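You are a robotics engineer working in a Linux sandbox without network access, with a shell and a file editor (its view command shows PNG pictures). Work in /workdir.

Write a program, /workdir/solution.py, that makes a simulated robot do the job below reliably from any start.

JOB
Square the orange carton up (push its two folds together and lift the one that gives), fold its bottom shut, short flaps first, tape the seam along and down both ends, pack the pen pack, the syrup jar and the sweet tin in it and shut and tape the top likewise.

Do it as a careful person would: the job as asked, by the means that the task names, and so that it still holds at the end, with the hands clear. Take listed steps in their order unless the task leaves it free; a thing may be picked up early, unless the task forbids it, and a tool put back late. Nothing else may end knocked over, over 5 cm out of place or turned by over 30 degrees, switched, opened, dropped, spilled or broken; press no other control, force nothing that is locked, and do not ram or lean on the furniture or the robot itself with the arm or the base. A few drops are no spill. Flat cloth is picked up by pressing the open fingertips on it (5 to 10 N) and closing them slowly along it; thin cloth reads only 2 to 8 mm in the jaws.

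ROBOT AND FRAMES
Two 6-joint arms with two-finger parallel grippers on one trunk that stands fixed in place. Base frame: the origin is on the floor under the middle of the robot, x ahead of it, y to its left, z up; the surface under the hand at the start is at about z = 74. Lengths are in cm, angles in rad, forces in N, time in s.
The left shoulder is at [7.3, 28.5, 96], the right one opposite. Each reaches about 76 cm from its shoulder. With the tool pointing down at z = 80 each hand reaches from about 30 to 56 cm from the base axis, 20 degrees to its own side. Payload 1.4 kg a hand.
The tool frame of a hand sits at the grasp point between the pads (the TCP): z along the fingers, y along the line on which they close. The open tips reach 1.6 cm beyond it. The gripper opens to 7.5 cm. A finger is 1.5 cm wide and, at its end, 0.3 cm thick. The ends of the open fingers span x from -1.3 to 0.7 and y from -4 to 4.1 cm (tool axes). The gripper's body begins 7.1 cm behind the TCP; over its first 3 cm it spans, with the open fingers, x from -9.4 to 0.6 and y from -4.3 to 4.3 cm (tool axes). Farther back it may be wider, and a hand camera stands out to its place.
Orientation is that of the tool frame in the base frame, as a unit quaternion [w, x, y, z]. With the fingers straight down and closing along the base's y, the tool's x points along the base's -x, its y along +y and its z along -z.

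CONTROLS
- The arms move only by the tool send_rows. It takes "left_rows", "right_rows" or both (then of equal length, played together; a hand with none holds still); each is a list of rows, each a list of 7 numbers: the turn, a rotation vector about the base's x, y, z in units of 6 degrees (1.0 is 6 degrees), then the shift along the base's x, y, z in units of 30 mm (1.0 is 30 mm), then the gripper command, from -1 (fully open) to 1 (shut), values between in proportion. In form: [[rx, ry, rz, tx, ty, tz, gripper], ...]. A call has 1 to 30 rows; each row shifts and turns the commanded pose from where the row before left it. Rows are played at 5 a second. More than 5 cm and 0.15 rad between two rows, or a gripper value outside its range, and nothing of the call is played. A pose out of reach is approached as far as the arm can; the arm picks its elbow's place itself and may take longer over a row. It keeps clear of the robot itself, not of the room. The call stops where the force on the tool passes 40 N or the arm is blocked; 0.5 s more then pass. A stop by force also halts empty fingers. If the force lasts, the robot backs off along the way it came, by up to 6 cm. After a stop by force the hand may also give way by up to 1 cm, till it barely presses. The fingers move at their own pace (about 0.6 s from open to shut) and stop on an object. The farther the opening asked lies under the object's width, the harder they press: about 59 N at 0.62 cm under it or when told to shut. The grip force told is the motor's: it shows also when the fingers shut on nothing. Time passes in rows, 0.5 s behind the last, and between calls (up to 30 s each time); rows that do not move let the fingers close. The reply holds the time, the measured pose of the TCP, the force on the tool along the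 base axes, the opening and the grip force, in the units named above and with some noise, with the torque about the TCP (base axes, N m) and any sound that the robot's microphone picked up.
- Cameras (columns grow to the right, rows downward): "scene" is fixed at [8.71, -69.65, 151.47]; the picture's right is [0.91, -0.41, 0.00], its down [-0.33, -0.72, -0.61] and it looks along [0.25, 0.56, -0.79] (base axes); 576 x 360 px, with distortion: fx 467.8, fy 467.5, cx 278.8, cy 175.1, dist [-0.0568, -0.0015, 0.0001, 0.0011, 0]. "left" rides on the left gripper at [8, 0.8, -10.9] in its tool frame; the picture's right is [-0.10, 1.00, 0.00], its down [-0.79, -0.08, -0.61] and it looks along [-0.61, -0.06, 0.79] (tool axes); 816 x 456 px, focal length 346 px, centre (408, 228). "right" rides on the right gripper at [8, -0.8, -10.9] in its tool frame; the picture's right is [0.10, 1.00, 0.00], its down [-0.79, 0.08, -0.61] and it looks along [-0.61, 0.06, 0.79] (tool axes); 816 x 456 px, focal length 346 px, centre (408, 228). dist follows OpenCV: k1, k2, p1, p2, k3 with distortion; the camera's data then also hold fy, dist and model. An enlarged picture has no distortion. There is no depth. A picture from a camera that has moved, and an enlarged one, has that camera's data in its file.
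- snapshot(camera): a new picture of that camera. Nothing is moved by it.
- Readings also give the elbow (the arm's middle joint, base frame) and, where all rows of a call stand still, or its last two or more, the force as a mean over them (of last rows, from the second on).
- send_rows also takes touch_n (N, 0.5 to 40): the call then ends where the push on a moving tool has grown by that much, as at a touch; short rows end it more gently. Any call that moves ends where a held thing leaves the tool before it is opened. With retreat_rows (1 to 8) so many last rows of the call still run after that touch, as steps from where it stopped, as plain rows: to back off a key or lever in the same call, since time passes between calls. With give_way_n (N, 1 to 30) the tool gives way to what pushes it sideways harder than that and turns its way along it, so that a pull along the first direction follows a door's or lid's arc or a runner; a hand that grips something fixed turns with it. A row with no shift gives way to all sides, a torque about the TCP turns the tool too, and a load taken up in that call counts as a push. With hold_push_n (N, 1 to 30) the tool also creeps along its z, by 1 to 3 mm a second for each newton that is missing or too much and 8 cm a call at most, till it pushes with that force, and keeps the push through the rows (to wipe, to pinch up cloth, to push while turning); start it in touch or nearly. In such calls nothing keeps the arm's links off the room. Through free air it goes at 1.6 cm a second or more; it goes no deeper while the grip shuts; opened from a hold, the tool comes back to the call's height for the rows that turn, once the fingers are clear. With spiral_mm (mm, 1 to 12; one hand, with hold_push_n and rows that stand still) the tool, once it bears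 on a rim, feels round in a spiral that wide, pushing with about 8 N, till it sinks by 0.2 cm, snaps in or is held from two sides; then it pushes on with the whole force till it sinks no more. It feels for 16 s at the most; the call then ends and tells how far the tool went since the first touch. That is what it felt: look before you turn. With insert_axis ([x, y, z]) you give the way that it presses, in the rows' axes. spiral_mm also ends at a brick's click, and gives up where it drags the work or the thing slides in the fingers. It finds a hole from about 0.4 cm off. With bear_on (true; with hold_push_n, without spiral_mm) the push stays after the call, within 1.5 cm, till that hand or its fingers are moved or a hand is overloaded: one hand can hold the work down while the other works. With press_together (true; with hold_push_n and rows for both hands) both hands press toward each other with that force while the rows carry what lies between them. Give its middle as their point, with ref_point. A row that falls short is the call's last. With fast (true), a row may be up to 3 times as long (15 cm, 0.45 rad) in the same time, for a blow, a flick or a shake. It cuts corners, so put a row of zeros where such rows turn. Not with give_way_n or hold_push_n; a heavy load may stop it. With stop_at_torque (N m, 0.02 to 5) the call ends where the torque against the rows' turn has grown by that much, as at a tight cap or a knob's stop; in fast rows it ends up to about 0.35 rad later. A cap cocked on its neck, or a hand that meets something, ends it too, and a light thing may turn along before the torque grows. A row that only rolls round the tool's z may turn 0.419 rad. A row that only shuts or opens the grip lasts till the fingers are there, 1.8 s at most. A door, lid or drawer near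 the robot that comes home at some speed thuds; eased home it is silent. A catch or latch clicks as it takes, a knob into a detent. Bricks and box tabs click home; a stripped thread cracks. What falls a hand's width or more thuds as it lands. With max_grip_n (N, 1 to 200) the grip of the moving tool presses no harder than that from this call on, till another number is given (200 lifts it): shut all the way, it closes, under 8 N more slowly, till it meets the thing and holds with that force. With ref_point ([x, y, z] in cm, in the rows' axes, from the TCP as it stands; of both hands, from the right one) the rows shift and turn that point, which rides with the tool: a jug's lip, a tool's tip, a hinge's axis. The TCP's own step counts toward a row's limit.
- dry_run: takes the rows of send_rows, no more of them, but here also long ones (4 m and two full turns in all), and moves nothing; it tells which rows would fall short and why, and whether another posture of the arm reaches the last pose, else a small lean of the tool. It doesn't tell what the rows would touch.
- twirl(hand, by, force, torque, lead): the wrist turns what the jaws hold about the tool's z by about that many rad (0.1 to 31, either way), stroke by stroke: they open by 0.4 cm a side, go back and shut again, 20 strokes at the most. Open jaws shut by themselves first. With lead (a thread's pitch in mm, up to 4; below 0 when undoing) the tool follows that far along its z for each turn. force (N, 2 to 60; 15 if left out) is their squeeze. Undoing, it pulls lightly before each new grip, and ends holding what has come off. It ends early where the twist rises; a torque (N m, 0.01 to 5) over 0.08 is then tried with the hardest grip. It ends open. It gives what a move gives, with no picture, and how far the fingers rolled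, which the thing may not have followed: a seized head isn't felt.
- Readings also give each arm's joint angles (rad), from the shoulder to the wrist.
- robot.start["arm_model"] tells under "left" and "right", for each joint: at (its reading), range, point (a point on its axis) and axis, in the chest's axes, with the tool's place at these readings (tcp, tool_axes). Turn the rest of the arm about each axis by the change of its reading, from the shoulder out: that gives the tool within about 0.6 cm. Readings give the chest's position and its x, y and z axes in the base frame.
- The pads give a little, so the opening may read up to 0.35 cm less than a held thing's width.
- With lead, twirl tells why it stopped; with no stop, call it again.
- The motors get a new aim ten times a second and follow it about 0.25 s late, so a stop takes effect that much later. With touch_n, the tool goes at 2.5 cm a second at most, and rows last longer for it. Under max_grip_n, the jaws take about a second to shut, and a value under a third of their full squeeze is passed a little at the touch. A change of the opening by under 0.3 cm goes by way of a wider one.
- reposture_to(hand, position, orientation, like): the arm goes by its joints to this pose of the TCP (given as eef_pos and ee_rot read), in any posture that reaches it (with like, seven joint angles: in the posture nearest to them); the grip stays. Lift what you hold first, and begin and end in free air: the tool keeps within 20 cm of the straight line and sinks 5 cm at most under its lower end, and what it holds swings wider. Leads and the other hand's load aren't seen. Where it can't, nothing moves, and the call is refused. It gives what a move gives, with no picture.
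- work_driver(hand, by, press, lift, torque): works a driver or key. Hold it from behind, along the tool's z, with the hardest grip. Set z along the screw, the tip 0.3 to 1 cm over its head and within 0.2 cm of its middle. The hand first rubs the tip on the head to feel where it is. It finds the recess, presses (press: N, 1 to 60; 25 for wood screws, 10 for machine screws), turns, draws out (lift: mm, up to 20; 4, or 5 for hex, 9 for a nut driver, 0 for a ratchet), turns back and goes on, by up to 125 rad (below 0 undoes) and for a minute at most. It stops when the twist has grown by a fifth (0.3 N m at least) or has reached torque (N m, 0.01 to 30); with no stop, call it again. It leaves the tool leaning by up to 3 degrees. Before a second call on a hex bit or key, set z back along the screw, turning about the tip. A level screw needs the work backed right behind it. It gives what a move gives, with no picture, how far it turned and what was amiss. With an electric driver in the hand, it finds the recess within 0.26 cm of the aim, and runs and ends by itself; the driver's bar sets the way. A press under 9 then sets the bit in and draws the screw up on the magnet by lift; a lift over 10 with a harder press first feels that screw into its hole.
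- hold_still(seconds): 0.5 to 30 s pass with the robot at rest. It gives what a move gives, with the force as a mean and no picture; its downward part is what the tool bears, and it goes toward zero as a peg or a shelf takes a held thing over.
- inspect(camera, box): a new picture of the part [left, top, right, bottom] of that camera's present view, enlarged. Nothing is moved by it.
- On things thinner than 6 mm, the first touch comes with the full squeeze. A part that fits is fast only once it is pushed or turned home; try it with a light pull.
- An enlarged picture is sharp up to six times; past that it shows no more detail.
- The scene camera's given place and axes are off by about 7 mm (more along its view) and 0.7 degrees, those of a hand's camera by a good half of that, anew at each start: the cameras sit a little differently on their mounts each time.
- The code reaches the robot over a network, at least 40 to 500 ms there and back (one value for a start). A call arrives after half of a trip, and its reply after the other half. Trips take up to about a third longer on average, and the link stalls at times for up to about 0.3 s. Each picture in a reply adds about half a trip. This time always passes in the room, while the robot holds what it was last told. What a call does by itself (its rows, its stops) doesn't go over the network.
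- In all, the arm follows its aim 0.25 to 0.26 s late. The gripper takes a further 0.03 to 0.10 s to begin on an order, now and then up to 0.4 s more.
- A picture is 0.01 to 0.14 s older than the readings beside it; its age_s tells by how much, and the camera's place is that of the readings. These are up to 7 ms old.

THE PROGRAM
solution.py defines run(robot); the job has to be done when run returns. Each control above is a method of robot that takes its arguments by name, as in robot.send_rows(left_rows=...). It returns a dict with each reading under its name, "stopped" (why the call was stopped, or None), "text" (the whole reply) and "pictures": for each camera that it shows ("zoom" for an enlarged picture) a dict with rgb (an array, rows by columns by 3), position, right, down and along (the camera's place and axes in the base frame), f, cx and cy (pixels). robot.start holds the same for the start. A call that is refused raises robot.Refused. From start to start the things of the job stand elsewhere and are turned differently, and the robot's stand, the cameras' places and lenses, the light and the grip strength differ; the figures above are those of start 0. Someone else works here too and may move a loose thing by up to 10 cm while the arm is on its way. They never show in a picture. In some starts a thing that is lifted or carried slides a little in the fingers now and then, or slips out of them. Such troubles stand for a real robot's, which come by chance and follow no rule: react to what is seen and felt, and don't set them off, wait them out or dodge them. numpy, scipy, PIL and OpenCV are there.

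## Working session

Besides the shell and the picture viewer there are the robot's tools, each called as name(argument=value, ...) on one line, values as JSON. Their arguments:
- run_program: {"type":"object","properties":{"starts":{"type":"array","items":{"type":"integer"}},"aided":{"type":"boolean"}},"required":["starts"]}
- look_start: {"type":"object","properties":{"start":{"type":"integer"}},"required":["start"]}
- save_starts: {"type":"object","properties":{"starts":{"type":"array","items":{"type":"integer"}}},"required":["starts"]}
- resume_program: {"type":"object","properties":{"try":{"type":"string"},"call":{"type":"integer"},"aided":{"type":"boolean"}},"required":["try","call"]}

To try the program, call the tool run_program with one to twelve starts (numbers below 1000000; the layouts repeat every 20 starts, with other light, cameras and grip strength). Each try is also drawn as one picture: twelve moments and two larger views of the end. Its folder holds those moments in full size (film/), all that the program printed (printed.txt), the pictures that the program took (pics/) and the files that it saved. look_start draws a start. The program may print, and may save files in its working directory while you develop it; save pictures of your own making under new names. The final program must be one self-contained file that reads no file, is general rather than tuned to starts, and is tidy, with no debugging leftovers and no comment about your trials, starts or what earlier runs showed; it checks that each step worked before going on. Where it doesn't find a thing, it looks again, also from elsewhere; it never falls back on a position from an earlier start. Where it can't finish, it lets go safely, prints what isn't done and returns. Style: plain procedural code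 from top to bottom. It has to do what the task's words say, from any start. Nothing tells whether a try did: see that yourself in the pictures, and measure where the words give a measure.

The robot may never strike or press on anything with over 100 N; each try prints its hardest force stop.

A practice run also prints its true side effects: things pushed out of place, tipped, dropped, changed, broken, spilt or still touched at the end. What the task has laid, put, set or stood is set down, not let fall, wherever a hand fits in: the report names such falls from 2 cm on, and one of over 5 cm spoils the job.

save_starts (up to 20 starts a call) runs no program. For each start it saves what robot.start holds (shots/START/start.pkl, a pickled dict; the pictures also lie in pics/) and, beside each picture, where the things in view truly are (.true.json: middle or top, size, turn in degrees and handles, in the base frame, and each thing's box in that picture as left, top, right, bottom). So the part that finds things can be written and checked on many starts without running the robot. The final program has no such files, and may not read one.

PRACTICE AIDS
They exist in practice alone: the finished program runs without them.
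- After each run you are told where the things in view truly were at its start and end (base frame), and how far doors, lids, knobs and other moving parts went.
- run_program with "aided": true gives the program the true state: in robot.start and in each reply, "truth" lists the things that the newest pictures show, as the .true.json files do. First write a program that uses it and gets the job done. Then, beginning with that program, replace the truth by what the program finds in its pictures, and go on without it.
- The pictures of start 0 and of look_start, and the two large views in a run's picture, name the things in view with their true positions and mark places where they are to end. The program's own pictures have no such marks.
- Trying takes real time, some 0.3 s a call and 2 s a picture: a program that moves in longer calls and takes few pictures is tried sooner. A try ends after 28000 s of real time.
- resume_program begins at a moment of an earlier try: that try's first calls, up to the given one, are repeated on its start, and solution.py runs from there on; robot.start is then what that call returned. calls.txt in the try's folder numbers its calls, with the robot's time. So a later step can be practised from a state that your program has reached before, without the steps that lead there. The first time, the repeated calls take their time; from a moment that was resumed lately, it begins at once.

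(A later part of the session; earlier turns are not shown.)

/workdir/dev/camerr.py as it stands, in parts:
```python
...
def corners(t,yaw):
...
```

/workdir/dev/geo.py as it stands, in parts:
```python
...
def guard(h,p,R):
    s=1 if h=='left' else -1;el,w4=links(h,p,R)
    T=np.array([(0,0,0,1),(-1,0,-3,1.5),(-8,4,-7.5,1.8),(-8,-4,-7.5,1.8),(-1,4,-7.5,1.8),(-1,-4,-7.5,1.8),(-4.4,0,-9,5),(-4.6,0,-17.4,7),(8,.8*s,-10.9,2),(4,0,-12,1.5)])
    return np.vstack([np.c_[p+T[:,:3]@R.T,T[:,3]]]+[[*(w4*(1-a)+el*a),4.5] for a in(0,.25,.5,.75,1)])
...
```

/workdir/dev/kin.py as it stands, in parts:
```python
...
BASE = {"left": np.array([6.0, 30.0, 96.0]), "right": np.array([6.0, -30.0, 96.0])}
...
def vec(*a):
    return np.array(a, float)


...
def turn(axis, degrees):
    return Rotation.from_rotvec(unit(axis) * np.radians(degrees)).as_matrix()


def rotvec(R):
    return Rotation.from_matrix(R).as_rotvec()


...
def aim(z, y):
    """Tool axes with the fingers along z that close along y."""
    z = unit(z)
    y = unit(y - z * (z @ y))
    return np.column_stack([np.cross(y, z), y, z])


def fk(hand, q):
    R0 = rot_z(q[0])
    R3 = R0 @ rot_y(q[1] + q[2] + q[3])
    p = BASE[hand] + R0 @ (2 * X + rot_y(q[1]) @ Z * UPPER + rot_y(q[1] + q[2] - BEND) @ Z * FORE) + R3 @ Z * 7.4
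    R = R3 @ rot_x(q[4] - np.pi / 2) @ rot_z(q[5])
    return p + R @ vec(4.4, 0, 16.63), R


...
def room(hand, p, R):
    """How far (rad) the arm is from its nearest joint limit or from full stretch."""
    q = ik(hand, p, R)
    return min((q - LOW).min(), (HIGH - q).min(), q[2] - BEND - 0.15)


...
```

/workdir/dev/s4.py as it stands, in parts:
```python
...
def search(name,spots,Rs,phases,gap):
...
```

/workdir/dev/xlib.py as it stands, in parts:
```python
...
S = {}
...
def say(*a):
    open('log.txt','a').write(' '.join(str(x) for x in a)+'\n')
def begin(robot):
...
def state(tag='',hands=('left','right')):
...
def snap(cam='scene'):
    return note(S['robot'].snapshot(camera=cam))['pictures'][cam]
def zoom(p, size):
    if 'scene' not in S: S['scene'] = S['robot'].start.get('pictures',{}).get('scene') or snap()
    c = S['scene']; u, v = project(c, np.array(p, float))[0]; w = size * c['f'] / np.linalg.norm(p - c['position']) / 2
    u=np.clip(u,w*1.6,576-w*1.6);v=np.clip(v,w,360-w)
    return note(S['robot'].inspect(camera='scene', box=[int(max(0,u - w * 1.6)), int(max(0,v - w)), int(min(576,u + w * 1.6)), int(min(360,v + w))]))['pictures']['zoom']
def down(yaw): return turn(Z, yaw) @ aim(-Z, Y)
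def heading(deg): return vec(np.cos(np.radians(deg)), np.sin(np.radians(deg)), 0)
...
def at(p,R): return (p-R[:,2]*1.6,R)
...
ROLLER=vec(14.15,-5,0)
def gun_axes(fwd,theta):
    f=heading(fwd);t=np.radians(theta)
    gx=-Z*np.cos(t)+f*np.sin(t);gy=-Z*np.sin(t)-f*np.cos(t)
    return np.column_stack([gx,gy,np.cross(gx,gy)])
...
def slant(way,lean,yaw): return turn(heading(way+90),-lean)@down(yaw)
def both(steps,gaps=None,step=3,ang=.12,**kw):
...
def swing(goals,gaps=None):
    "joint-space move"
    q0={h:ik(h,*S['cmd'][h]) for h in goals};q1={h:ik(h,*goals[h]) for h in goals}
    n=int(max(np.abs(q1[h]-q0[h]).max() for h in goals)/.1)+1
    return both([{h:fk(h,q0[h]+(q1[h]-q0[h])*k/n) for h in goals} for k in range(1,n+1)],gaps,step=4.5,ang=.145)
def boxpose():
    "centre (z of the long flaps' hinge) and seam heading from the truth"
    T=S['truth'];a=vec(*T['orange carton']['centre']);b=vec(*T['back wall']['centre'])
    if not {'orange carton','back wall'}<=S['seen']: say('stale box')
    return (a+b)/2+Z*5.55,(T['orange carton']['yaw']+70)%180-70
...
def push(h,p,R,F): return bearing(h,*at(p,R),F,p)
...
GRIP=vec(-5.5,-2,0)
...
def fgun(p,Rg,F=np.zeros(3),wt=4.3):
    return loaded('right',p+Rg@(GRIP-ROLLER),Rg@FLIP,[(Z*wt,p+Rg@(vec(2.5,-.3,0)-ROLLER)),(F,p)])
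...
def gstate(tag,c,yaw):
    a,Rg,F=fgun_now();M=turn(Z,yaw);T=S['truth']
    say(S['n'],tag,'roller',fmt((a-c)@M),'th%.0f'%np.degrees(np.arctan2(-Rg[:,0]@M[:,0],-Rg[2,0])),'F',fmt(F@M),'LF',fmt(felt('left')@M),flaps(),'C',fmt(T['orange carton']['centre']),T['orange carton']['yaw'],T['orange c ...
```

resume_program(try="038_start18", call=135, aided=true)

```text
start 18: the program ran to its end; ended at 254 s after 25 calls; force stops 0; side effects: kit gun is still touched; picture: runs/040_start18/film.png
truly, at the start (base frame, cm): orange carton middle [33.8, -3.1, 74.2], turned -76.0 degrees; pen pack middle [52.5, 2.1, 75.1], turned -57.0 degrees; orange carton inside top [29.0, -4.3, 81.8], turned -76.0 degrees; syrup jar middle [55.7, 31.8, 75.9], turned -92.0 degrees; sweet tin middle [44.6, 18.7, 75.4], turned 117.0 degrees; orange carton back wall middle [37.5, -17.7, 75.1], turned to 178.0 degrees (shut 90.0, open 0.0); orange carton back bottom flap middle [28.4, -20.0, 75.1], turned to 0.0 degrees (shut 90.0, open 0.0); orange carton front bottom flap middle [24.7, -5.4, 74.2], turned to 0.0 degrees (shut 90.0, open 0.0); orange carton left wall middle [33.1, -0.2, 74.8], turned to 2.0 degrees (shut 90.0, open 0.0); orange carton left bottom flap middle [24.3, -2.4, 74.8], turned to 0.0 degrees (shut 90.0, open 0.0); orange carton right wall middle [38.2, -20.6, 74.4], turned to 2.0 degrees (shut 90.0, open 0.0); orange carton right bottom flap middle [29.5, -22.8, 74.4], turned to -0.0 degrees (shut 90.0, open 0.0); orange carton back top flap middle [46.6, -15.4, 75.1], turned to 0.0 degrees (shut 90.0, open 0.0); orange carton front top flap middle [42.9, -0.8, 74.2], turned to 0.0 degrees (shut 90.0, open 0.0); orange carton left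 top flap middle [41.8, 2.0, 74.8], turned to 0.0 degrees (shut 90.0, open 0.0); orange carton right top flap middle [46.9, -18.4, 74.4], turned to -0.0 degrees (shut 90.0, open 0.0)
truly, at the end (base frame, cm): orange carton middle [38.9, 12.4, 87.1], turned 162.0 degrees; pen pack middle [53.8, 2.5, 75.1], turned -69.0 degrees; orange carton inside top [36.5, 5.2, 92.1], turned 162.0 degrees; syrup jar middle [55.7, 31.8, 75.9], turned -92.0 degrees; orange carton right bottom flap middle [29.6, 7.3, 92.3], turned to 90.5 degrees (shut 90.0, open 0.0); red tape gun middle [42.9, 2.9, 108.8], turned -20.0 degrees; orange carton back bottom flap middle [34.6, 1.7, 92.7], turned to 90.3 degrees (shut 90.0, open 0.0); orange carton front bottom flap middle [37.7, 8.8, 92.7], turned to 90.4 degrees (shut 90.0, open 0.0); orange carton right wall middle [26.0, 8.6, 87.1], turned to 87.4 degrees (shut 90.0, open 0.0); orange carton left bottom flap middle [42.7, 3.2, 92.1], turned to 93.7 degrees (shut 90.0, open 0.0); orange carton back wall middle [33.4, -1.9, 87.1], turned to 92.6 degrees (shut 90.0, open 0.0); orange carton left wall middle [46.3, 1.9, 87.1], turned to 87.4 degrees (shut 90.0, open 0.0); orange carton right top flap middle [26.0, 8.7, 78.2], turned to 0.1 degrees (shut 90.0, open 0.0); orange carton back top flap middle [33.5, -1.8, 77.8], turned to 2.0 degrees (shut 90.0, open 0.0); orange carton left top flap middle [46.3, 1.9, 78.2], turned to 0.1 degrees (shut 90.0, open 0.0)
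truly, parts that move: orange carton back wall turns from 90 (shut) to 0 (open) degrees: 178 at the start, 92.6 to 178 on the way, 92.6 at the end; orange carton back bottom flap turns from 90 (shut) to 0 (open) degrees: 0 at the start, 0 to 90.3 on the way, 90.3 at the end; orange carton front bottom flap turns from 90 (shut) to 0 (open) degrees: 0 at the start, 0 to 90.4 on the way, 90.4 at the end; orange carton left wall turns from 90 (shut) to 0 (open) degrees: 2 at the start, 2 to 87.4 on the way, 87.4 at the end; orange carton left bottom flap turns from 90 (shut) to 0 (open) degrees: 0 at the start, 0 to 93.7 on the way, 93.7 at the end; orange carton right wall turns from 90 (shut) to 0 (open) degrees: 2 at the start, 2 to 87.4 on the way, 87.4 at the end; orange carton right bottom flap turns from 90 (shut) to 0 (open) degrees: -0 at the start, -0 to 90.5 on the way, 90.5 at the end; orange carton back top flap turns from 90 (shut) to 0 (open) degrees: 0 at the start, 0 to 2.3 on the way, 2 at the end
```

```bash
cd /workdir && ./lg; ./sheet - 4 -11 99 0.7
```

```text
138 up roller (12.2 -0.6 -0.5) th-9 F (-1.4 1.0 -0.5) LF (1.7 0.2 -20.6) r90 l94 f89 b90 C (38.9 12.6 87.1) 162.0 90 [('heard', 'rip, rip')]
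140 round roller (10.3 0.0 1.8) th-9 F (-0.2 0.2 -0.1) LF (1.7 0.3 -20.5) r90 l94 f90 b90 C (38.9 12.6 87.1) 162.0 90 []
142 top3 roller (6.9 0.1 1.6) th-9 F (-0.3 0.0 -2.9) LF (1.6 0.5 -20.2) r90 l94 f90 b90 C (38.9 12.4 87.1) 162.0 90 [('heard', 'rip')]
144 top7 roller (4.6 0.0 1.5) th-10 F (-0.7 0.1 -6.8) LF (1.8 0.5 -20.5) r90 l94 f90 b90 C (38.9 12.4 87.1) 162.0 90 [('heard', 'rip, rip')]
STOP None [('left hand out of reach, approached as far as the arm can', 'row 5 (row 5: the arm would meet the other arm; short by 1.0 cm and 0.0 rad)')]
146 left up roller (4.6 0.0 1.5) th-10 F (-0.7 0.1 -6.8) LF (-0.0 -0.0 -0.0) r90 l94 f90 b90 C (38.9 12.4 87.1) 162.0 90 []
STOP None [('left hand out of reach, approached as far as the arm can', 'row 1 (row 1: the arm would meet the other arm; short by 0.6 cm and 0.052 rad)')]
STOP None [('left hand out of reach, approached as far as the arm can', 'row 1 (row 1: the arm would meet the other arm; short by 0.5 cm and 0.122 rad)')]
STOP None [('right hand out of reach, approached as far as the arm can', 'row 1 (row 1: the arm would meet the other arm; short by 0.9 cm and 0.035 rad)')]
150 top roller (4.5 0.0 1.5) th-10 F (-0.3 -0.0 -4.2) LF (0.1 0.0 -0.2) r90 l94 f90 b90 C (38.9 12.4 87.1) 162.0 90 []
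STOP None [('right hand out of reach, approached as far as the arm can', 'row 1 (row 1: the arm would meet the other arm; short by 1.0 cm and 0.035 rad)')]
152 round roller (4.5 0.0 1.5) th-10 F (-0.3 -0.0 -4.2) LF (0.1 0.0 -0.2) r90 l94 f90 b90 C (38.9 12.4 87.1) 162.0 90 []
STOP None [('right hand out of reach, approached as far as the arm can', 'row 1 (row 1: the arm would meet the other arm; short by 1.0 cm and 0.035 rad)')]
154 down roller (4.5 0.0 1.5) th-10 F (-0.3 -0.0 -4.2) LF (0.1 0.0 -0.2) r90 l94 f90 b90 C (38.9 12.4 87.1) 162.0 90 []
STOP None [('right hand out of reach, approached as far as the arm can', 'row 1 (row 1: the arm would meet the other arm; short by 1.0 cm and 0.017 rad)')]
156 cut roller (4.5 0.0 1.5) th-10 F (-0.3 -0.0 -4.2) LF (0.1 0.0 -0.2) r90 l94 f90 b90 C (38.9 12.4 87.1) 162.0 90 []
STOP None [('right hand out of reach, approached as far as the arm can', 'row 1 (row 1: the arm would meet the other arm; short by 1.0 cm and 0.017 rad)')]
158 cut roller (4.5 0.0 1.5) th-10 F (-0.3 -0.1 -4.2) LF (0.1 0.0 -0.2) r90 l94 f90 b90 C (38.9 12.4 87.1) 162.0 90 []
STOP None [('right hand out of reach, approached as far as the arm can', 'row 1 (row 1: the arm would meet the other arm; short by 1.0 cm and 0.0 rad)')]
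160 off roller (4.5 0.0 1.5) th-10 F (-0.3 -0.1 -4.2) LF (0.1 0.0 -0.2) r90 l94 f90 b90 C (38.9 12.4 87.1) 162.0 90 []
160 254.1 s inspect
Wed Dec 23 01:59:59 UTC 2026
/workdir/runs/040_start18 11
```

View /workdir/v/a.png

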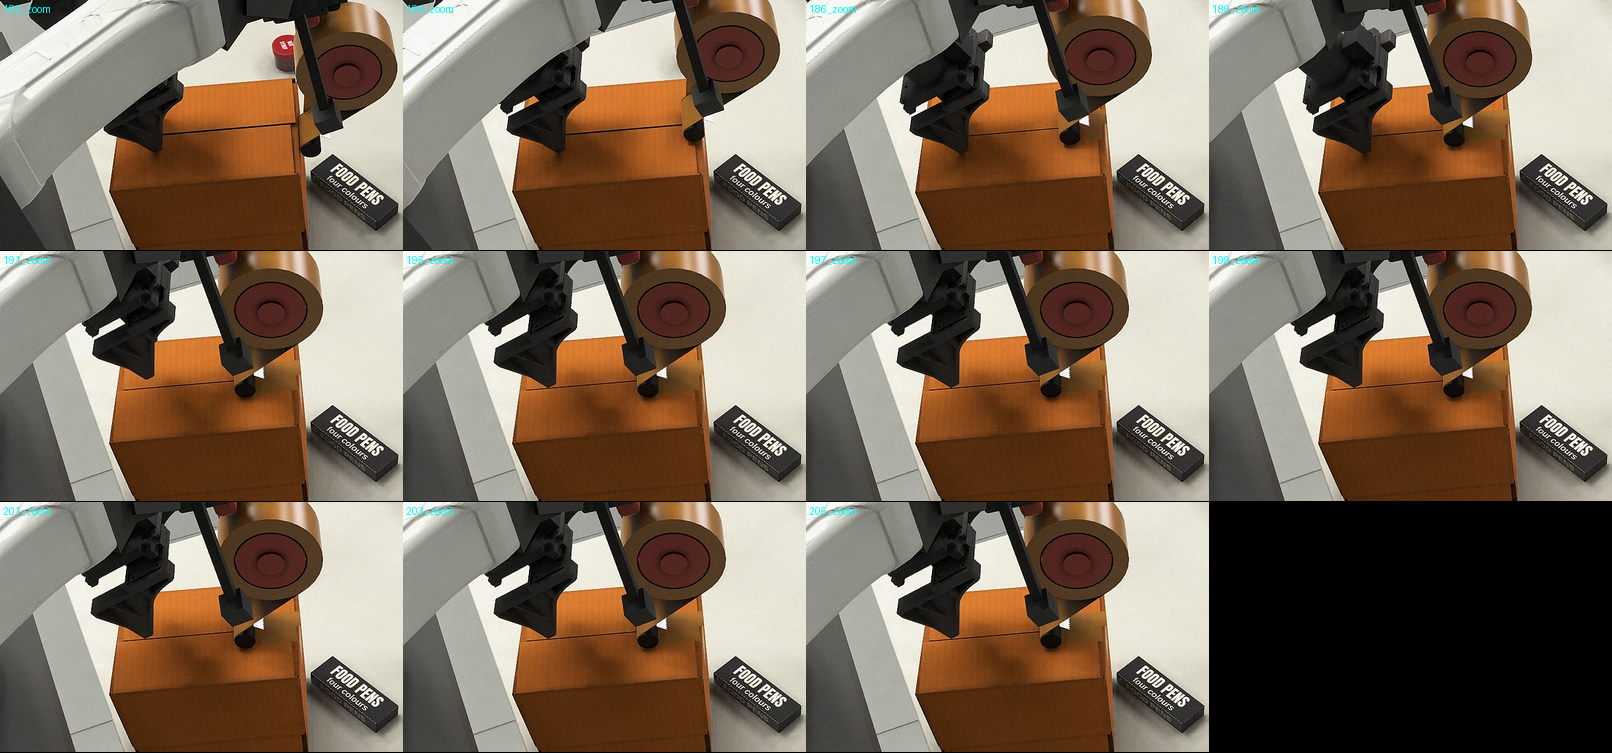

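```bash
cd /workdir && ./mk 40 142 <<'E'
def run(robot):
    begin(robot);c,yaw=boxpose();c[2]=93.1;s=heading(yaw);w=heading(yaw+90);h='right'
    def G(a,z,th,fs=0,fz=0): return {h:fgun(c+s*a+Z*z,gun_axes(yaw+180,th),s*fs+Z*fz)}
    def do(tag,*pts,step=1):
        both([G(*p) for p in pts],step=step);zoom(c-s*5,30);gstate(tag,c,yaw)
    L='left';R=slant(yaw,30,yaw);R2=turn(s,-50)@down(yaw-85)
    both([{L:at(c-s*a+Z*z+w*b,R)} for a,z,b in((5,0,0),(5.5,2,1),(7,2,12))]);gstate('left up',c,yaw)
    swing({L:at(c+s*2+w*17+Z*5,R2)},{L:7.5})
    do('top',(-4,1.2,-35,-.5,-4),(-9.5,1.2,-52,-.5,-4))
    both([{L:push(L,c+s*2+w*4+Z*z,R2,-Z*F)} for z,F in((3,0),(0,0),(0,15))],step=1)
    do('round',(-9.5,1.2,-52),(-11.2,1.3,-55),(-12.6,.3,-55),(-12.6,-1,-55))
    do('down',(-12,-1,-55,4),(-12,-5,-55,4))
    do('cut',(-12.3,-5,-35,4))
    do('cut',(-13,-5,-15,5))
    do('off',(-14,-5,-15),(-18,-5,-15),(-18,3,-15))
    do('off',(-18,10,-15))
    both([{h:fgun(vec(40,-30,98),gun_axes(130,-30))}]);zoom(c-s*5,30);gstate('away',c,yaw);snap()
E
```

```text
(no output)
```

resume_program(try="040_start18", call=142, aided=true)

```text
start 18: the program ran to its end; ended at 278 s after 21 calls; force stops 0; side effects: kit carton front bottom is still touched; kit gun is still touched; picture: runs/041_start18/film.png
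truly, at the start (base frame, cm): orange carton middle [33.8, -3.1, 74.2], turned -76.0 degrees; pen pack middle [52.5, 2.1, 75.1], turned -57.0 degrees; orange carton inside top [29.0, -4.3, 81.8], turned -76.0 degrees; syrup jar middle [55.7, 31.8, 75.9], turned -92.0 degrees; sweet tin middle [44.6, 18.7, 75.4], turned 117.0 degrees; orange carton back wall middle [37.5, -17.7, 75.1], turned to 178.0 degrees (shut 90.0, open 0.0); orange carton back bottom flap middle [28.4, -20.0, 75.1], turned to 0.0 degrees (shut 90.0, open 0.0); orange carton front bottom flap middle [24.7, -5.4, 74.2], turned to 0.0 degrees (shut 90.0, open 0.0); orange carton left wall middle [33.1, -0.2, 74.8], turned to 2.0 degrees (shut 90.0, open 0.0); orange carton left bottom flap middle [24.3, -2.4, 74.8], turned to 0.0 degrees (shut 90.0, open 0.0); orange carton right wall middle [38.2, -20.6, 74.4], turned to 2.0 degrees (shut 90.0, open 0.0); orange carton right bottom flap middle [29.5, -22.8, 74.4], turned to -0.0 degrees (shut 90.0, open 0.0); orange carton back top flap middle [46.6, -15.4, 75.1], turned to 0.0 degrees (shut 90.0, open 0.0); orange carton front top flap middle [42.9, -0.8, 74.2], turned to 0.0 degrees (shut 90.0, open 0.0); orange carton left top flap middle [41.8, 2.0, 74.8], turned to 0.0 degrees (shut 90.0, open 0.0); orange carton right top flap middle [46.9, -18.4, 74.4], turned to -0.0 degrees (shut 90.0, open 0.0)
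truly, at the end (base frame, cm): orange carton middle [38.9, 12.5, 87.1], turned 162.0 degrees; orange carton inside top [36.5, 5.3, 92.1], turned 162.0 degrees; syrup jar middle [55.7, 31.8, 75.9], turned -92.0 degrees; orange carton front bottom flap middle [37.7, 8.9, 92.7], turned to 90.4 degrees (shut 90.0, open 0.0); orange carton left bottom flap middle [42.8, 3.3, 92.1], turned to 93.7 degrees (shut 90.0, open 0.0); red tape gun middle [38.5, -27.5, 114.7], turned -48.0 degrees; orange carton back bottom flap middle [34.7, 1.8, 92.7], turned to 90.1 degrees (shut 90.0, open 0.0); orange carton right bottom flap middle [29.6, 7.4, 92.3], turned to 90.5 degrees (shut 90.0, open 0.0); orange carton left wall middle [46.3, 2.0, 87.1], turned to 87.4 degrees (shut 90.0, open 0.0); orange carton back wall middle [33.5, -1.8, 87.1], turned to 92.6 degrees (shut 90.0, open 0.0); orange carton right wall middle [26.1, 8.7, 87.1], turned to 87.4 degrees (shut 90.0, open 0.0); orange carton left top flap middle [46.3, 2.0, 78.1], turned to 0.1 degrees (shut 90.0, open 0.0); orange carton back top flap middle [33.5, -1.7, 77.8], turned to 1.2 degrees (shut 90.0, open 0.0)
truly, parts that move: orange carton back wall turns from 90 (shut) to 0 (open) degrees: 178 at the start, 92.6 to 178 on the way, 92.6 at the end; orange carton back bottom flap turns from 90 (shut) to 0 (open) degrees: 0 at the start, 0 to 90.3 on the way, 90.1 at the end; orange carton front bottom flap turns from 90 (shut) to 0 (open) degrees: 0 at the start, 0 to 90.4 on the way, 90.4 at the end; orange carton left wall turns from 90 (shut) to 0 (open) degrees: 2 at the start, 2 to 87.4 on the way, 87.4 at the end; orange carton left bottom flap turns from 90 (shut) to 0 (open) degrees: 0 at the start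, 0 to 93.7 on the way, 93.7 at the end; orange carton right wall turns from 90 (shut) to 0 (open) degrees: 2 at the start, 2 to 87.4 on the way, 87.4 at the end; orange carton right bottom flap turns from 90 (shut) to 0 (open) degrees: -0 at the start, -0 to 90.5 on the way, 90.5 at the end; orange carton back top flap turns from 90 (shut) to 0 (open) degrees: 0 at the start, 0 to 2 on the way, 1.2 at the end
```

```bash
cd /workdir && ./lg; ./sheet - 3 -9 99 0.9
```

```text
143 left up roller (6.9 0.3 1.4) th-9 F (-0.4 -0.1 -2.8) LF (-0.6 0.1 1.3) r90 l94 f90 b90 C (38.9 12.5 87.1) 162.0 90 [('heard', 'rip')]
room [np.float64(-0.33)]
STOP None [('left hand out of reach, approached as far as the arm can', 'row 16 (row 16: joint 4 at its end (1 is at the shoulder); short by 0.7 cm and 0.07 rad)')]
147 top roller (-9.6 -0.0 1.4) th-51 F (-0.0 0.5 -3.7) LF (0.0 -0.1 -0.2) r90 l94 f90 b90 C (38.9 12.5 87.1) 162.0 90 [('heard', 'rip')]
room [np.float64(0.03)]
STOP None [('right hand out of reach, approached as far as the arm can', "row 4 (row 4: the arm would meet the robot's body; short by 0.6 cm and 0.017 rad)")]
150 round roller (-9.4 -0.1 1.6) th-52 F (1.6 0.7 -4.6) LF (-0.2 -0.3 -16.0) r90 l94 f90 b90 C (38.9 12.5 87.1) 162.0 90 []
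STOP None [('right hand out of reach, approached as far as the arm can', "row 1 (row 1: the arm would meet the robot's body; short by 0.8 cm and 0.105 rad)")]
152 down roller (-9.4 -0.1 1.6) th-52 F (1.6 0.7 -4.6) LF (-0.2 -0.3 -16.0) r90 l94 f90 b90 C (38.9 12.5 87.1) 162.0 90 []
154 cut roller (-6.3 -0.2 1.5) th-45 F (3.7 3.7 -10.4) LF (-0.2 -0.3 -16.0) r90 l94 f90 b90 C (38.9 12.5 87.1) 162.0 90 [('heard', 'rip')]
156 cut roller (-4.8 2.2 1.8) th-27 F (2.8 6.7 -12.1) LF (-0.2 -0.3 -16.0) r90 l94 f90 b90 C (38.9 12.5 87.1) 162.0 90 [('heard', 'rip')]
158 off roller (-17.4 1.2 5.6) th-16 F (-0.0 4.0 -6.1) LF (-0.1 -0.5 -16.4) r90 l94 f90 b90 C (38.9 12.5 87.1) 162.0 90 [('heard', 'snap')]
160 off roller (-17.4 1.4 12.6) th-16 F (-0.2 3.7 -5.0) LF (-0.2 -0.5 -16.3) r90 l94 f90 b90 C (38.9 12.5 87.1) 162.0 90 []
162 away roller (15.7 -31.6 7.6) th-28 F (9.2 3.5 -11.3) LF (-0.2 -0.5 -16.3) r90 l94 f90 b90 C (38.9 12.5 87.1) 162.0 90 []
163 277.6 s snapshot
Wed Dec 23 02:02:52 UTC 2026
/workdir/runs/041_start18 9
```

View /workdir/v/a.png

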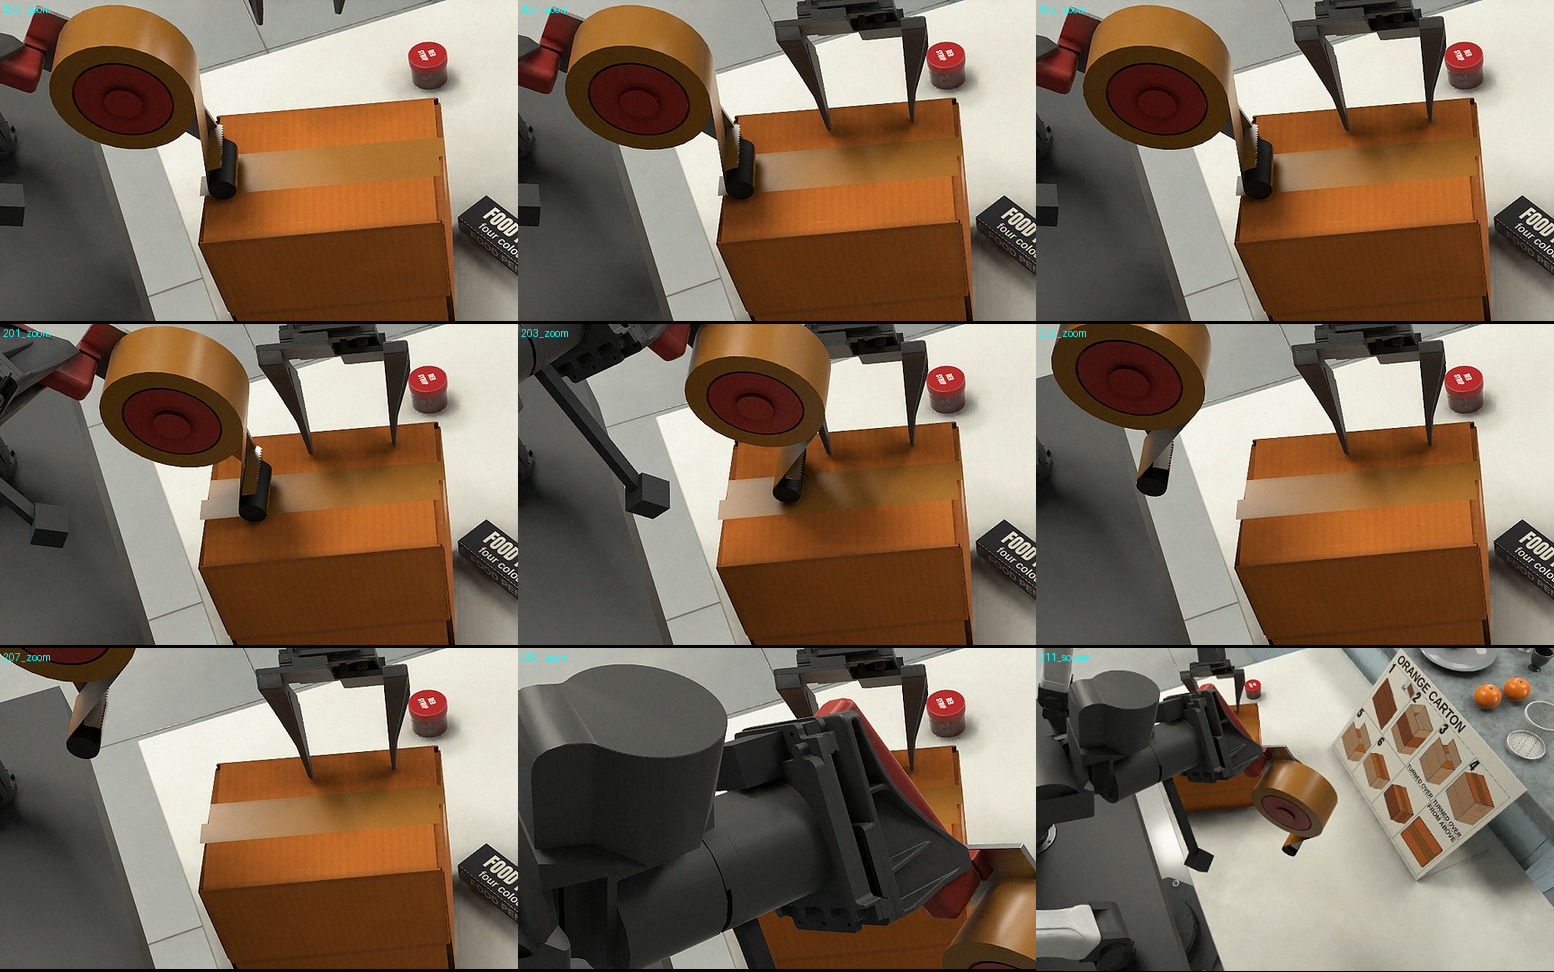

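```bash
cd /workdir && ls runs/041_start18/film; python3 -c "
from PIL import Image
i=Image.open('runs/041_start18/film.png');print(i.size);w,h=i.size;i.crop((0,int(h*.55),w,h)).save('v/a.png')"
```

```text
00_231s.png
01_231s.png
02_244s.png
03_244s.png
04_260s.png
05_260s.png
06_277s.png
07_277s.png
08_278s.png
09_278s.png
10_278s.png
11_278s.png
(1280, 1000)
```

View /workdir/v/a.png

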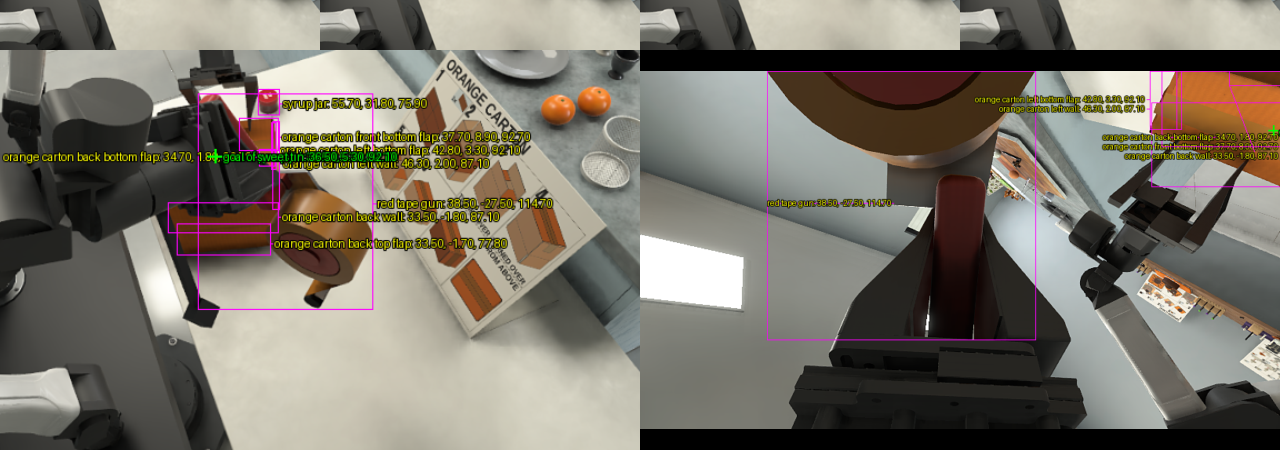

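```bash
cd /workdir && ./mk <<'E'
import re
def run(robot):
    begin(robot)
    swing({'left':fk('left',vec(.6,-.3,2,1.3,1.57,0)),'right':fk('right',vec(0,-.3,2,1.3,1.57,0))},{'left':0,'right':0})
    h='right';p0,R0=S['cmd'][h];out=[]
    for z in(98,104,112,125,140):
        s=''
        for x in(-12,-8,-4,0,4,8):
            R=slant(90,85,90)@turn(Z,90);p=vec(x,-2,z)
            a=vec(25,0,z);rows=[]
        for y in(-6,-3,0,3,6,12):
            R=slant(140,80,140)@turn(Z,90);a=vec(22,y,z)
            rows=[[*map(float,rotvec(R@R0.T)/np.radians(6)),*map(float,(a-p0)/3),1.],[0,0,0,-10,0,0,1.]]
            t=robot.dry_run(right_rows=rows)['text'];m=re.search(r'row (\d): (.*?); short by ([\d.]+)',t)
            s+=f" y{y}:"+(f"{m[1]} {m[2][-8:]} x={-8+float(m[3]):.1f}" if m else 'free')
        say(z,s)
    swing({'left':(vec(30,14,118),slant(-100,80,-100)@turn(Z,90))});snap('left')
    swing({'left':(vec(30,14,118),slant(-100,80,-100)@turn(Z,-90))});snap('left')
E
```

```text
(no output)
```

run_program(starts=[18], aided=true)

```text
start 18: the program ran to its end; ended at 9 s after 35 calls; force stops 0; side effects: none; picture: runs/042_start18/film.png
truly, at the start (base frame, cm): orange carton middle [33.8, -3.1, 74.2], turned -76.0 degrees; pen pack middle [52.5, 2.1, 75.1], turned -57.0 degrees; orange carton inside top [29.0, -4.3, 81.8], turned -76.0 degrees; syrup jar middle [55.7, 31.8, 75.9], turned -92.0 degrees; sweet tin middle [44.6, 18.7, 75.4], turned 117.0 degrees; orange carton back wall middle [37.5, -17.7, 75.1], turned to 178.0 degrees (shut 90.0, open 0.0); orange carton back bottom flap middle [28.4, -20.0, 75.1], turned to 0.0 degrees (shut 90.0, open 0.0); orange carton front bottom flap middle [24.7, -5.4, 74.2], turned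 to 0.0 degrees (shut 90.0, open 0.0); orange carton left wall middle [33.1, -0.2, 74.8], turned to 2.0 degrees (shut 90.0, open 0.0); orange carton left bottom flap middle [24.3, -2.4, 74.8], turned to 0.0 degrees (shut 90.0, open 0.0); orange carton right wall middle [38.2, -20.6, 74.4], turned to 2.0 degrees (shut 90.0, open 0.0); orange carton right bottom flap middle [29.5, -22.8, 74.4], turned to -0.0 degrees (shut 90.0, open 0.0); orange carton back top flap middle [46.6, -15.4, 75.1], turned to 0.0 degrees (shut 90.0, open 0.0); orange carton front top flap middle [42.9, -0.8, 74.2], turned to 0.0 degrees (shut 90.0, open 0.0); orange carton left top flap middle [41.8, 2.0, 74.8], turned to 0.0 degrees (shut 90.0, open 0.0); orange carton right top flap middle [46.9, -18.4, 74.4], turned to -0.0 degrees (shut 90.0, open 0.0)
truly, at the end (base frame, cm): orange carton middle [33.8, -3.1, 74.2], turned -76.0 degrees; pen pack middle [52.5, 2.1, 75.1], turned -57.0 degrees; orange carton inside top [29.0, -4.3, 81.8], turned -76.0 degrees; syrup jar middle [55.7, 31.8, 75.9], turned -92.0 degrees; sweet tin middle [44.6, 18.7, 75.4], turned 117.0 degrees; orange carton right bottom flap middle [29.5, -22.8, 74.4], turned to -0.0 degrees (shut 90.0, open 0.0); orange carton back bottom flap middle [28.4, -20.0, 75.1], turned to 0.0 degrees (shut 90.0, open 0.0); orange carton right wall middle [38.2, -20.6, 74.4], turned to 2.0 degrees (shut 90.0, open 0.0); orange carton back wall middle [37.5, -17.7, 75.1], turned to 178.0 degrees (shut 90.0, open 0.0); red tape gun middle [40.1, -46.3, 76.9], turned 9.0 degrees; orange carton front bottom flap middle [24.7, -5.4, 74.2], turned to 0.0 degrees (shut 90.0, open 0.0); orange carton right top flap middle [46.9,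 -18.4, 74.4], turned to -0.0 degrees (shut 90.0, open 0.0); orange carton back top flap middle [46.6, -15.4, 75.1], turned to 0.0 degrees (shut 90.0, open 0.0); orange carton left bottom flap middle [24.3, -2.4, 74.8], turned to 0.0 degrees (shut 90.0, open 0.0); orange carton left wall middle [33.1, -0.2, 74.8], turned to 2.0 degrees (shut 90.0, open 0.0); orange carton front top flap middle [42.9, -0.8, 74.2], turned to 0.0 degrees (shut 90.0, open 0.0)
truly, parts that move: orange carton back wall turns from 90 (shut) to 0 (open) degrees: 178 at the start, 178 to 178 on the way, 178 at the end; orange carton back bottom flap turns from 90 (shut) to 0 (open) degrees: 0 at the start, 0 to 0 on the way, 0 at the end; orange carton front bottom flap turns from 90 (shut) to 0 (open) degrees: 0 at the start, 0 to 0 on the way, 0 at the end; orange carton left wall turns from 90 (shut) to 0 (open) degrees: 2 at the start, 2 to 2 on the way, 2 at the end; orange carton left bottom flap turns from 90 (shut) to 0 (open) degrees: 0 at the start, 0 to 0 on the way, 0 at the end; orange carton right wall turns from 90 (shut) to 0 (open) degrees: 2 at the start, 2 to 2 on the way, 2 at the end; orange carton right bottom flap turns from 90 (shut) to 0 (open) degrees: -0 at the start, -0 to -0 on the way, -0 at the end; orange carton back top flap turns from 90 (shut) to 0 (open) degrees: 0 at the start, 0 to 0 on the way, 0 at the end
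```

```bash
cd /workdir && ./lg; ./sheet - 2 -2 99 1.1
```

```text
98  y-6:1 houlder) x=-1.1 y-3:1 houlder) x=-2.4 y0:1 houlder) x=-3.9 y3:1 houlder) x=-5.3 y6:1 houlder) x=-6.5 y12:2 t's body x=-3.9
104  y-6:1 houlder) x=5.2 y-3:1 houlder) x=4.5 y0:1 houlder) x=2.1 y3:1 houlder) x=-0.7 y6:1 houlder) x=-3.2 y12:2 t's body x=-3.9
112  y-6:1 houlder) x=11.9 y-3:1 houlder) x=13.1 y0:1 houlder) x=14.6 y3:1 houlder) x=15.3 y6:1 houlder) x=15.2 y12:1 houlder) x=1.6
125  y-6:1 houlder) x=21.3 y-3:1 houlder) x=23.0 y0:1 houlder) x=24.6 y3:1 houlder) x=26.4 y6:1 houlder) x=28.2 y12:1 houlder) x=31.6
140  y-6:1 houlder) x=33.7 y-3:1 houlder) x=35.0 y0:1 houlder) x=36.5 y3:1 houlder) x=38.0 y6:1 houlder) x=39.5 y12:1 houlder) x=43.1
room [np.float64(-0.8)]
STOP None [('left hand out of reach, approached as far as the arm can', 'row 6 (row 6: joint 4 at its end (1 is at the shoulder); short by 1.5 cm and 0.087 rad)')]
room [np.float64(-0.74)]
STOP None [('left hand out of reach, approached as far as the arm can', 'row 1 (row 1: joint 4 at its end (1 is at the shoulder); short by 0.8 cm and 0.052 rad)')]
35 8.7 s snapshot
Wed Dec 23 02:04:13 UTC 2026
/workdir/runs/042_start18 2
```

View /workdir/v/a.png

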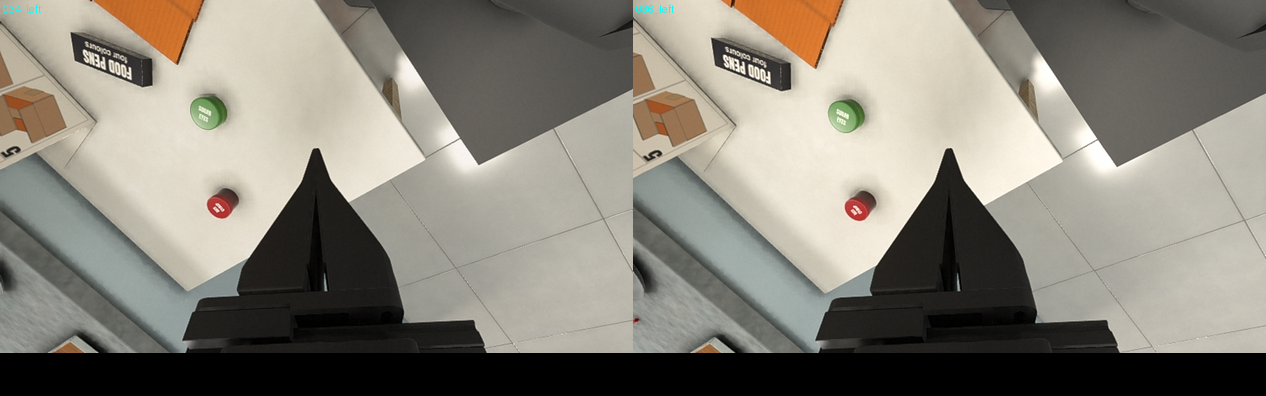

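```bash
cd /workdir && ./mk <<'E'
import re
def run(robot):
    begin(robot);rng=np.random.default_rng(1)
    swing({'left':fk('left',vec(-1.0,-.3,1.2,1.0,2.4,1.2)),'right':fk('right',vec(0,-.3,2,1.3,1.57,0))},{'left':0,'right':2.2});snap('left')
    swing({'left':fk('left',vec(.9,-.3,2,1.3,1.57,0))})
    h='right';p0,R0=S['cmd'][h];out=[]
    while len(out)<150:
        fwd=rng.uniform(120,178);Rg=gun_axes(fwd,rng.uniform(-65,-20));r=vec(rng.uniform(36,44),rng.uniform(-12,14),rng.uniform(79,96));d=heading(fwd)
        a=r+Rg@(GRIP-ROLLER);R=Rg@turn(Y,-rng.uniform(-20,30))@aim(-Z,Y)@turn(Z,180)
        if min(room(h,a+d*k,R) for k in(0,10,20))<.1: continue
        rows=[[*map(float,rotvec(R@R0.T)/np.radians(6)),*map(float,(a-p0)/3),.4],[0,0,0,*map(float,d*9),.4]]
        try: out.append((a,R,d,robot.dry_run(right_rows=rows)['text']))
        except robot.Refused: pass
    pickle.dump(out,open('dry.pkl','wb'))
E
```

```text
(no output)
```

run_program(starts=[18], aided=true)

```text
start 18: the program ran to its end; ended at 36 s after 155 calls; force stops 0; side effects: none; picture: runs/043_start18/film.png
truly, at the start (base frame, cm): orange carton middle [33.8, -3.1, 74.2], turned -76.0 degrees; pen pack middle [52.5, 2.1, 75.1], turned -57.0 degrees; orange carton inside top [29.0, -4.3, 81.8], turned -76.0 degrees; syrup jar middle [55.7, 31.8, 75.9], turned -92.0 degrees; sweet tin middle [44.6, 18.7, 75.4], turned 117.0 degrees; orange carton back wall middle [37.5, -17.7, 75.1], turned to 178.0 degrees (shut 90.0, open 0.0); orange carton back bottom flap middle [28.4, -20.0, 75.1], turned to 0.0 degrees (shut 90.0, open 0.0); orange carton front bottom flap middle [24.7, -5.4, 74.2], turned to 0.0 degrees (shut 90.0, open 0.0); orange carton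 left wall middle [33.1, -0.2, 74.8], turned to 2.0 degrees (shut 90.0, open 0.0); orange carton left bottom flap middle [24.3, -2.4, 74.8], turned to 0.0 degrees (shut 90.0, open 0.0); orange carton right wall middle [38.2, -20.6, 74.4], turned to 2.0 degrees (shut 90.0, open 0.0); orange carton right bottom flap middle [29.5, -22.8, 74.4], turned to -0.0 degrees (shut 90.0, open 0.0); orange carton back top flap middle [46.6, -15.4, 75.1], turned to 0.0 degrees (shut 90.0, open 0.0); orange carton front top flap middle [42.9, -0.8, 74.2], turned to 0.0 degrees (shut 90.0, open 0.0); orange carton left top flap middle [41.8, 2.0, 74.8], turned to 0.0 degrees (shut 90.0, open 0.0); orange carton right top flap middle [46.9, -18.4, 74.4], turned to -0.0 degrees (shut 90.0, open 0.0)
truly, at the end (base frame, cm): pen pack middle [52.5, 2.1, 75.1], turned -57.0 degrees; orange carton inside top [29.0, -4.3, 81.8], turned -76.0 degrees; syrup jar middle [55.7, 31.8, 75.9], turned -92.0 degrees; sweet tin middle [44.6, 18.7, 75.4], turned 117.0 degrees; orange carton right bottom flap middle [29.5, -22.8, 74.4], turned to -0.0 degrees (shut 90.0, open 0.0); orange carton back bottom flap middle [28.4, -20.0, 75.1], turned to 0.0 degrees (shut 90.0, open 0.0); orange carton right wall middle [38.2, -20.6, 74.4], turned to 2.0 degrees (shut 90.0, open 0.0); orange carton back wall middle [37.5, -17.7, 75.1], turned to 178.0 degrees (shut 90.0, open 0.0); red tape gun middle [40.1, -46.3, 76.9], turned 9.0 degrees; orange carton front bottom flap middle [24.7, -5.4, 74.2], turned to 0.0 degrees (shut 90.0, open 0.0); orange carton right top flap middle [46.9, -18.4, 74.4], turned to -0.0 degrees (shut 90.0, open 0.0); orange carton back top flap middle [46.6, -15.4, 75.1],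 turned to 0.0 degrees (shut 90.0, open 0.0); orange carton left bottom flap middle [24.3, -2.4, 74.8], turned to 0.0 degrees (shut 90.0, open 0.0); orange carton left wall middle [33.1, -0.2, 74.8], turned to 2.0 degrees (shut 90.0, open 0.0); orange carton front top flap middle [42.9, -0.8, 74.2], turned to 0.0 degrees (shut 90.0, open 0.0); orange carton left top flap middle [41.8, 2.0, 74.8], turned to 0.0 degrees (shut 90.0, open 0.0)
truly, parts that move: orange carton back wall turns from 90 (shut) to 0 (open) degrees: 178 at the start, 178 to 178 on the way, 178 at the end; orange carton back bottom flap turns from 90 (shut) to 0 (open) degrees: 0 at the start, 0 to 0 on the way, 0 at the end; orange carton front bottom flap turns from 90 (shut) to 0 (open) degrees: 0 at the start, 0 to 0 on the way, 0 at the end; orange carton left wall turns from 90 (shut) to 0 (open) degrees: 2 at the start, 2 to 2 on the way, 2 at the end; orange carton left bottom flap turns from 90 (shut) to 0 (open) degrees: 0 at the start, 0 to 0 on the way, 0 at the end; orange carton right wall turns from 90 (shut) to 0 (open) degrees: 2 at the start, 2 to 2 on the way, 2 at the end; orange carton right bottom flap turns from 90 (shut) to 0 (open) degrees: -0 at the start, -0 to -0 on the way, -0 at the end; orange carton back top flap turns from 90 (shut) to 0 (open) degrees: 0 at the start, 0 to 0 on the way, 0 at the end
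```

```bash
cd /workdir && ./sheet - 1 -1 99 1.1; cat > dev/fitbody.py <<'E'
from geo import *
import pickle,re,collections
D=pickle.load(open('/workdir/runs/043_start18/dry.pkl','rb'))
print(collections.Counter(re.sub(r';.*','',t) for *_,t in D))
rows=[]
for a,R,d,t in D:
    m=re.search(r"short: row 2 \(row 2: the arm would meet the robot's body; short by ([\d.]+)",t)
    if m:
        p=a+d*(27-float(m[1]));G=guard('right',p,R)
        plate=np.hypot(np.maximum(G[:,0]-15,0),np.maximum(G[:,2]-92,0));k=(plate-G[:,3]).argmin()
        rows.append((plate[k]-G[k,3],k,*G[k,:3],*G[7,:3],*G[10,:3]))
for r in sorted(rows)[::3]: print(np.array(r).round(1))
E
cd dev; python3 fitbody.py
```

```text
/workdir/runs/043_start18 1
Counter({"right hand would fall short: row 2 (row 2: the arm would meet the robot's body": 63, 'right hand would fall short: row 2 (row 2: the arm would meet the other arm': 59, 'every row is in reach': 28})
[ -2.    8.    8.6   2.7  91.6  -0.7  11.6  97.5   0.8   6.  101.9]
[-2.   8.  13.9  0.1 91.5  1.4  2.1 97.8  2.9 -4.5 99.4]
[ -0.9   4.    8.9   5.2  92.9   1.    1.3 100.    2.6  -5.2 102.7]
[  0.1   8.   13.   10.4  94.1   2.3   7.2 102.8   3.3   0.5 102.7]
[  1.4   8.   11.1  -6.5  95.4  -1.   -6.7 102.9   1.4 -13.3 103.5]
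[  1.9   8.   11.6  14.5  95.9   1.3   9.5 104.4   2.5   3.  102.9]
[  3.    8.    7.  -14.   97.   -0.9 -10.7 108.3   1.4 -15.9 112.3]
[  4.    8.   11.6  13.5  98.    1.7   8.8 107.1   2.8   2.3 105.5]
[  4.8   8.    7.1 -15.8  98.8  -1.1 -14.9 110.4   1.7 -20.1 113.8]
[  5.8   8.   12.2  -3.5  99.8  -0.6  -5.2 105.7   1.6 -11.8 105.8]
[  6.4   8.   11.8  -9.3 100.4   0.9  -6.  109.    2.8 -12.3 111.4]
[  7.1   4.    4.4  -2.  100.9  -1.4  -8.5 108.1   1.2 -14.7 110.1]
[  7.7   8.   11.3  -8.2 101.7  -0.9  -6.5 108.8   1.5 -13.  110.1]
[  8.1   8.   11.2   3.4 102.1   1.6  -0.6 111.7   3.   -7.1 109.9]
[  9.2   8.    8.4  -8.1 103.2   0.2  -7.8 114.7   2.1 -13.8 117.3]
[ 10.    8.   10.8  -2.  104.   -0.6  -5.2 111.9   1.6 -11.7 111.3]
[ 10.3   4.    6.2   9.4 104.1   1.2   1.5 110.3   2.7  -5.2 111. ]
[ 11.7   8.    8.5 -11.2 105.7   1.3 -11.5 118.    3.1 -17.4 120.5]
[ 12.6   8.   12.3  -6.7 106.6   1.5 -10.5 115.    3.3 -17.  114.8]
[ 14.4   8.   10.3   5.7 108.4   1.7   9.  119.1   2.9   2.9 122.2]
[ 16.9   8.    9.8  -8.8 110.9   1.3  -6.  121.9   2.9 -12.1 124.8]
```

View /workdir/v/a.png

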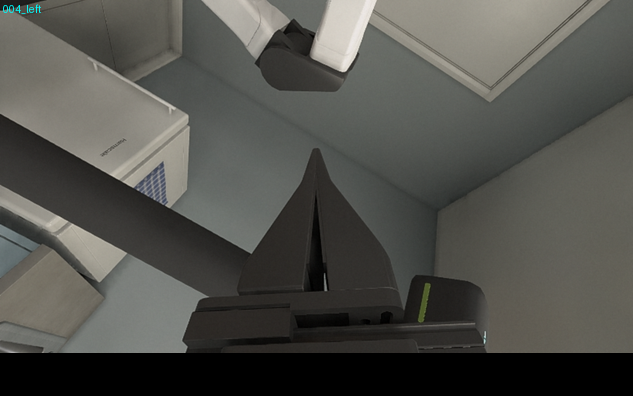

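```bash
cd /workdir
./mk 38 135 <<'E'
def run(robot):
    begin(robot)
    both([{h:(S['cmd'][h][0]+vec(7,0,0),S['cmd'][h][1]) for h in BASE}],step=1);snap()
    c,yaw=boxpose();c[2]=93.1;s=heading(yaw);w=heading(yaw+90);h='right';say(c,yaw);state()
    def G(a,z,th,fs=0,fz=0): return {h:fgun(c+s*a+Z*z,gun_axes(yaw+180,th),s*fs+Z*fz)}
    def do(tag,*pts,step=1,z=True):
        both([G(*p) for p in pts],step=step);z and zoom(c-s*10,24);gstate(tag,c,yaw)
    both([G(13.5,0,-8),G(13.5,-5,-8)])
    do('up',(11.7,-5,-8),(11.6,-5,-8,-4),(11.6,-.5,-8,-4),(11.6,-.5,-8,-1),z=0)
    do('top',(11.6,.6,-8),(10.8,1.5,-8),(9.5,1.4,-8),(9.5,1.2,-8,0,-3),(6,1.2,-8,0,-3),z=0)
    L='left';R=slant(yaw,30,yaw);R2=slant(yaw-50,55,yaw-70)
    both([{L:at(c-s*a+Z*z+w*b,R)} for a,z,b in((5,0,0),(5.5,2,1),(7,2,12))])
    swing({L:at(c+s*2+w*15+Z*3,R2)},{L:0})
    do('top',(-4,1.2,-35,-.5,-4),(-9.5,1.2,-52,-.5,-4))
    both([{L:push(L,c+s*4+w*0+Z*z,R2,-Z*F)} for z,F in((3,0),(0,0),(0,15))],step=1)
    do('round',(-9.5,1.2,-52),(-11.2,1.3,-55),(-12.6,.3,-55),(-12.6,-1,-55))
    do('press',(-12,-1,-55,4))
    for z in(-3,-5,-7): do('down',(-12,z,-55,4))
    for t in(-40,-30,-20,-10): do('cut',(-12.3,-7,t,4))
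    do('off',(-14,-7,-10),(-16,-7,-10))
    do('off',(-20,-7,-10))
    do('off',(-18,10,-15))
E
```

```text
(no output)
```

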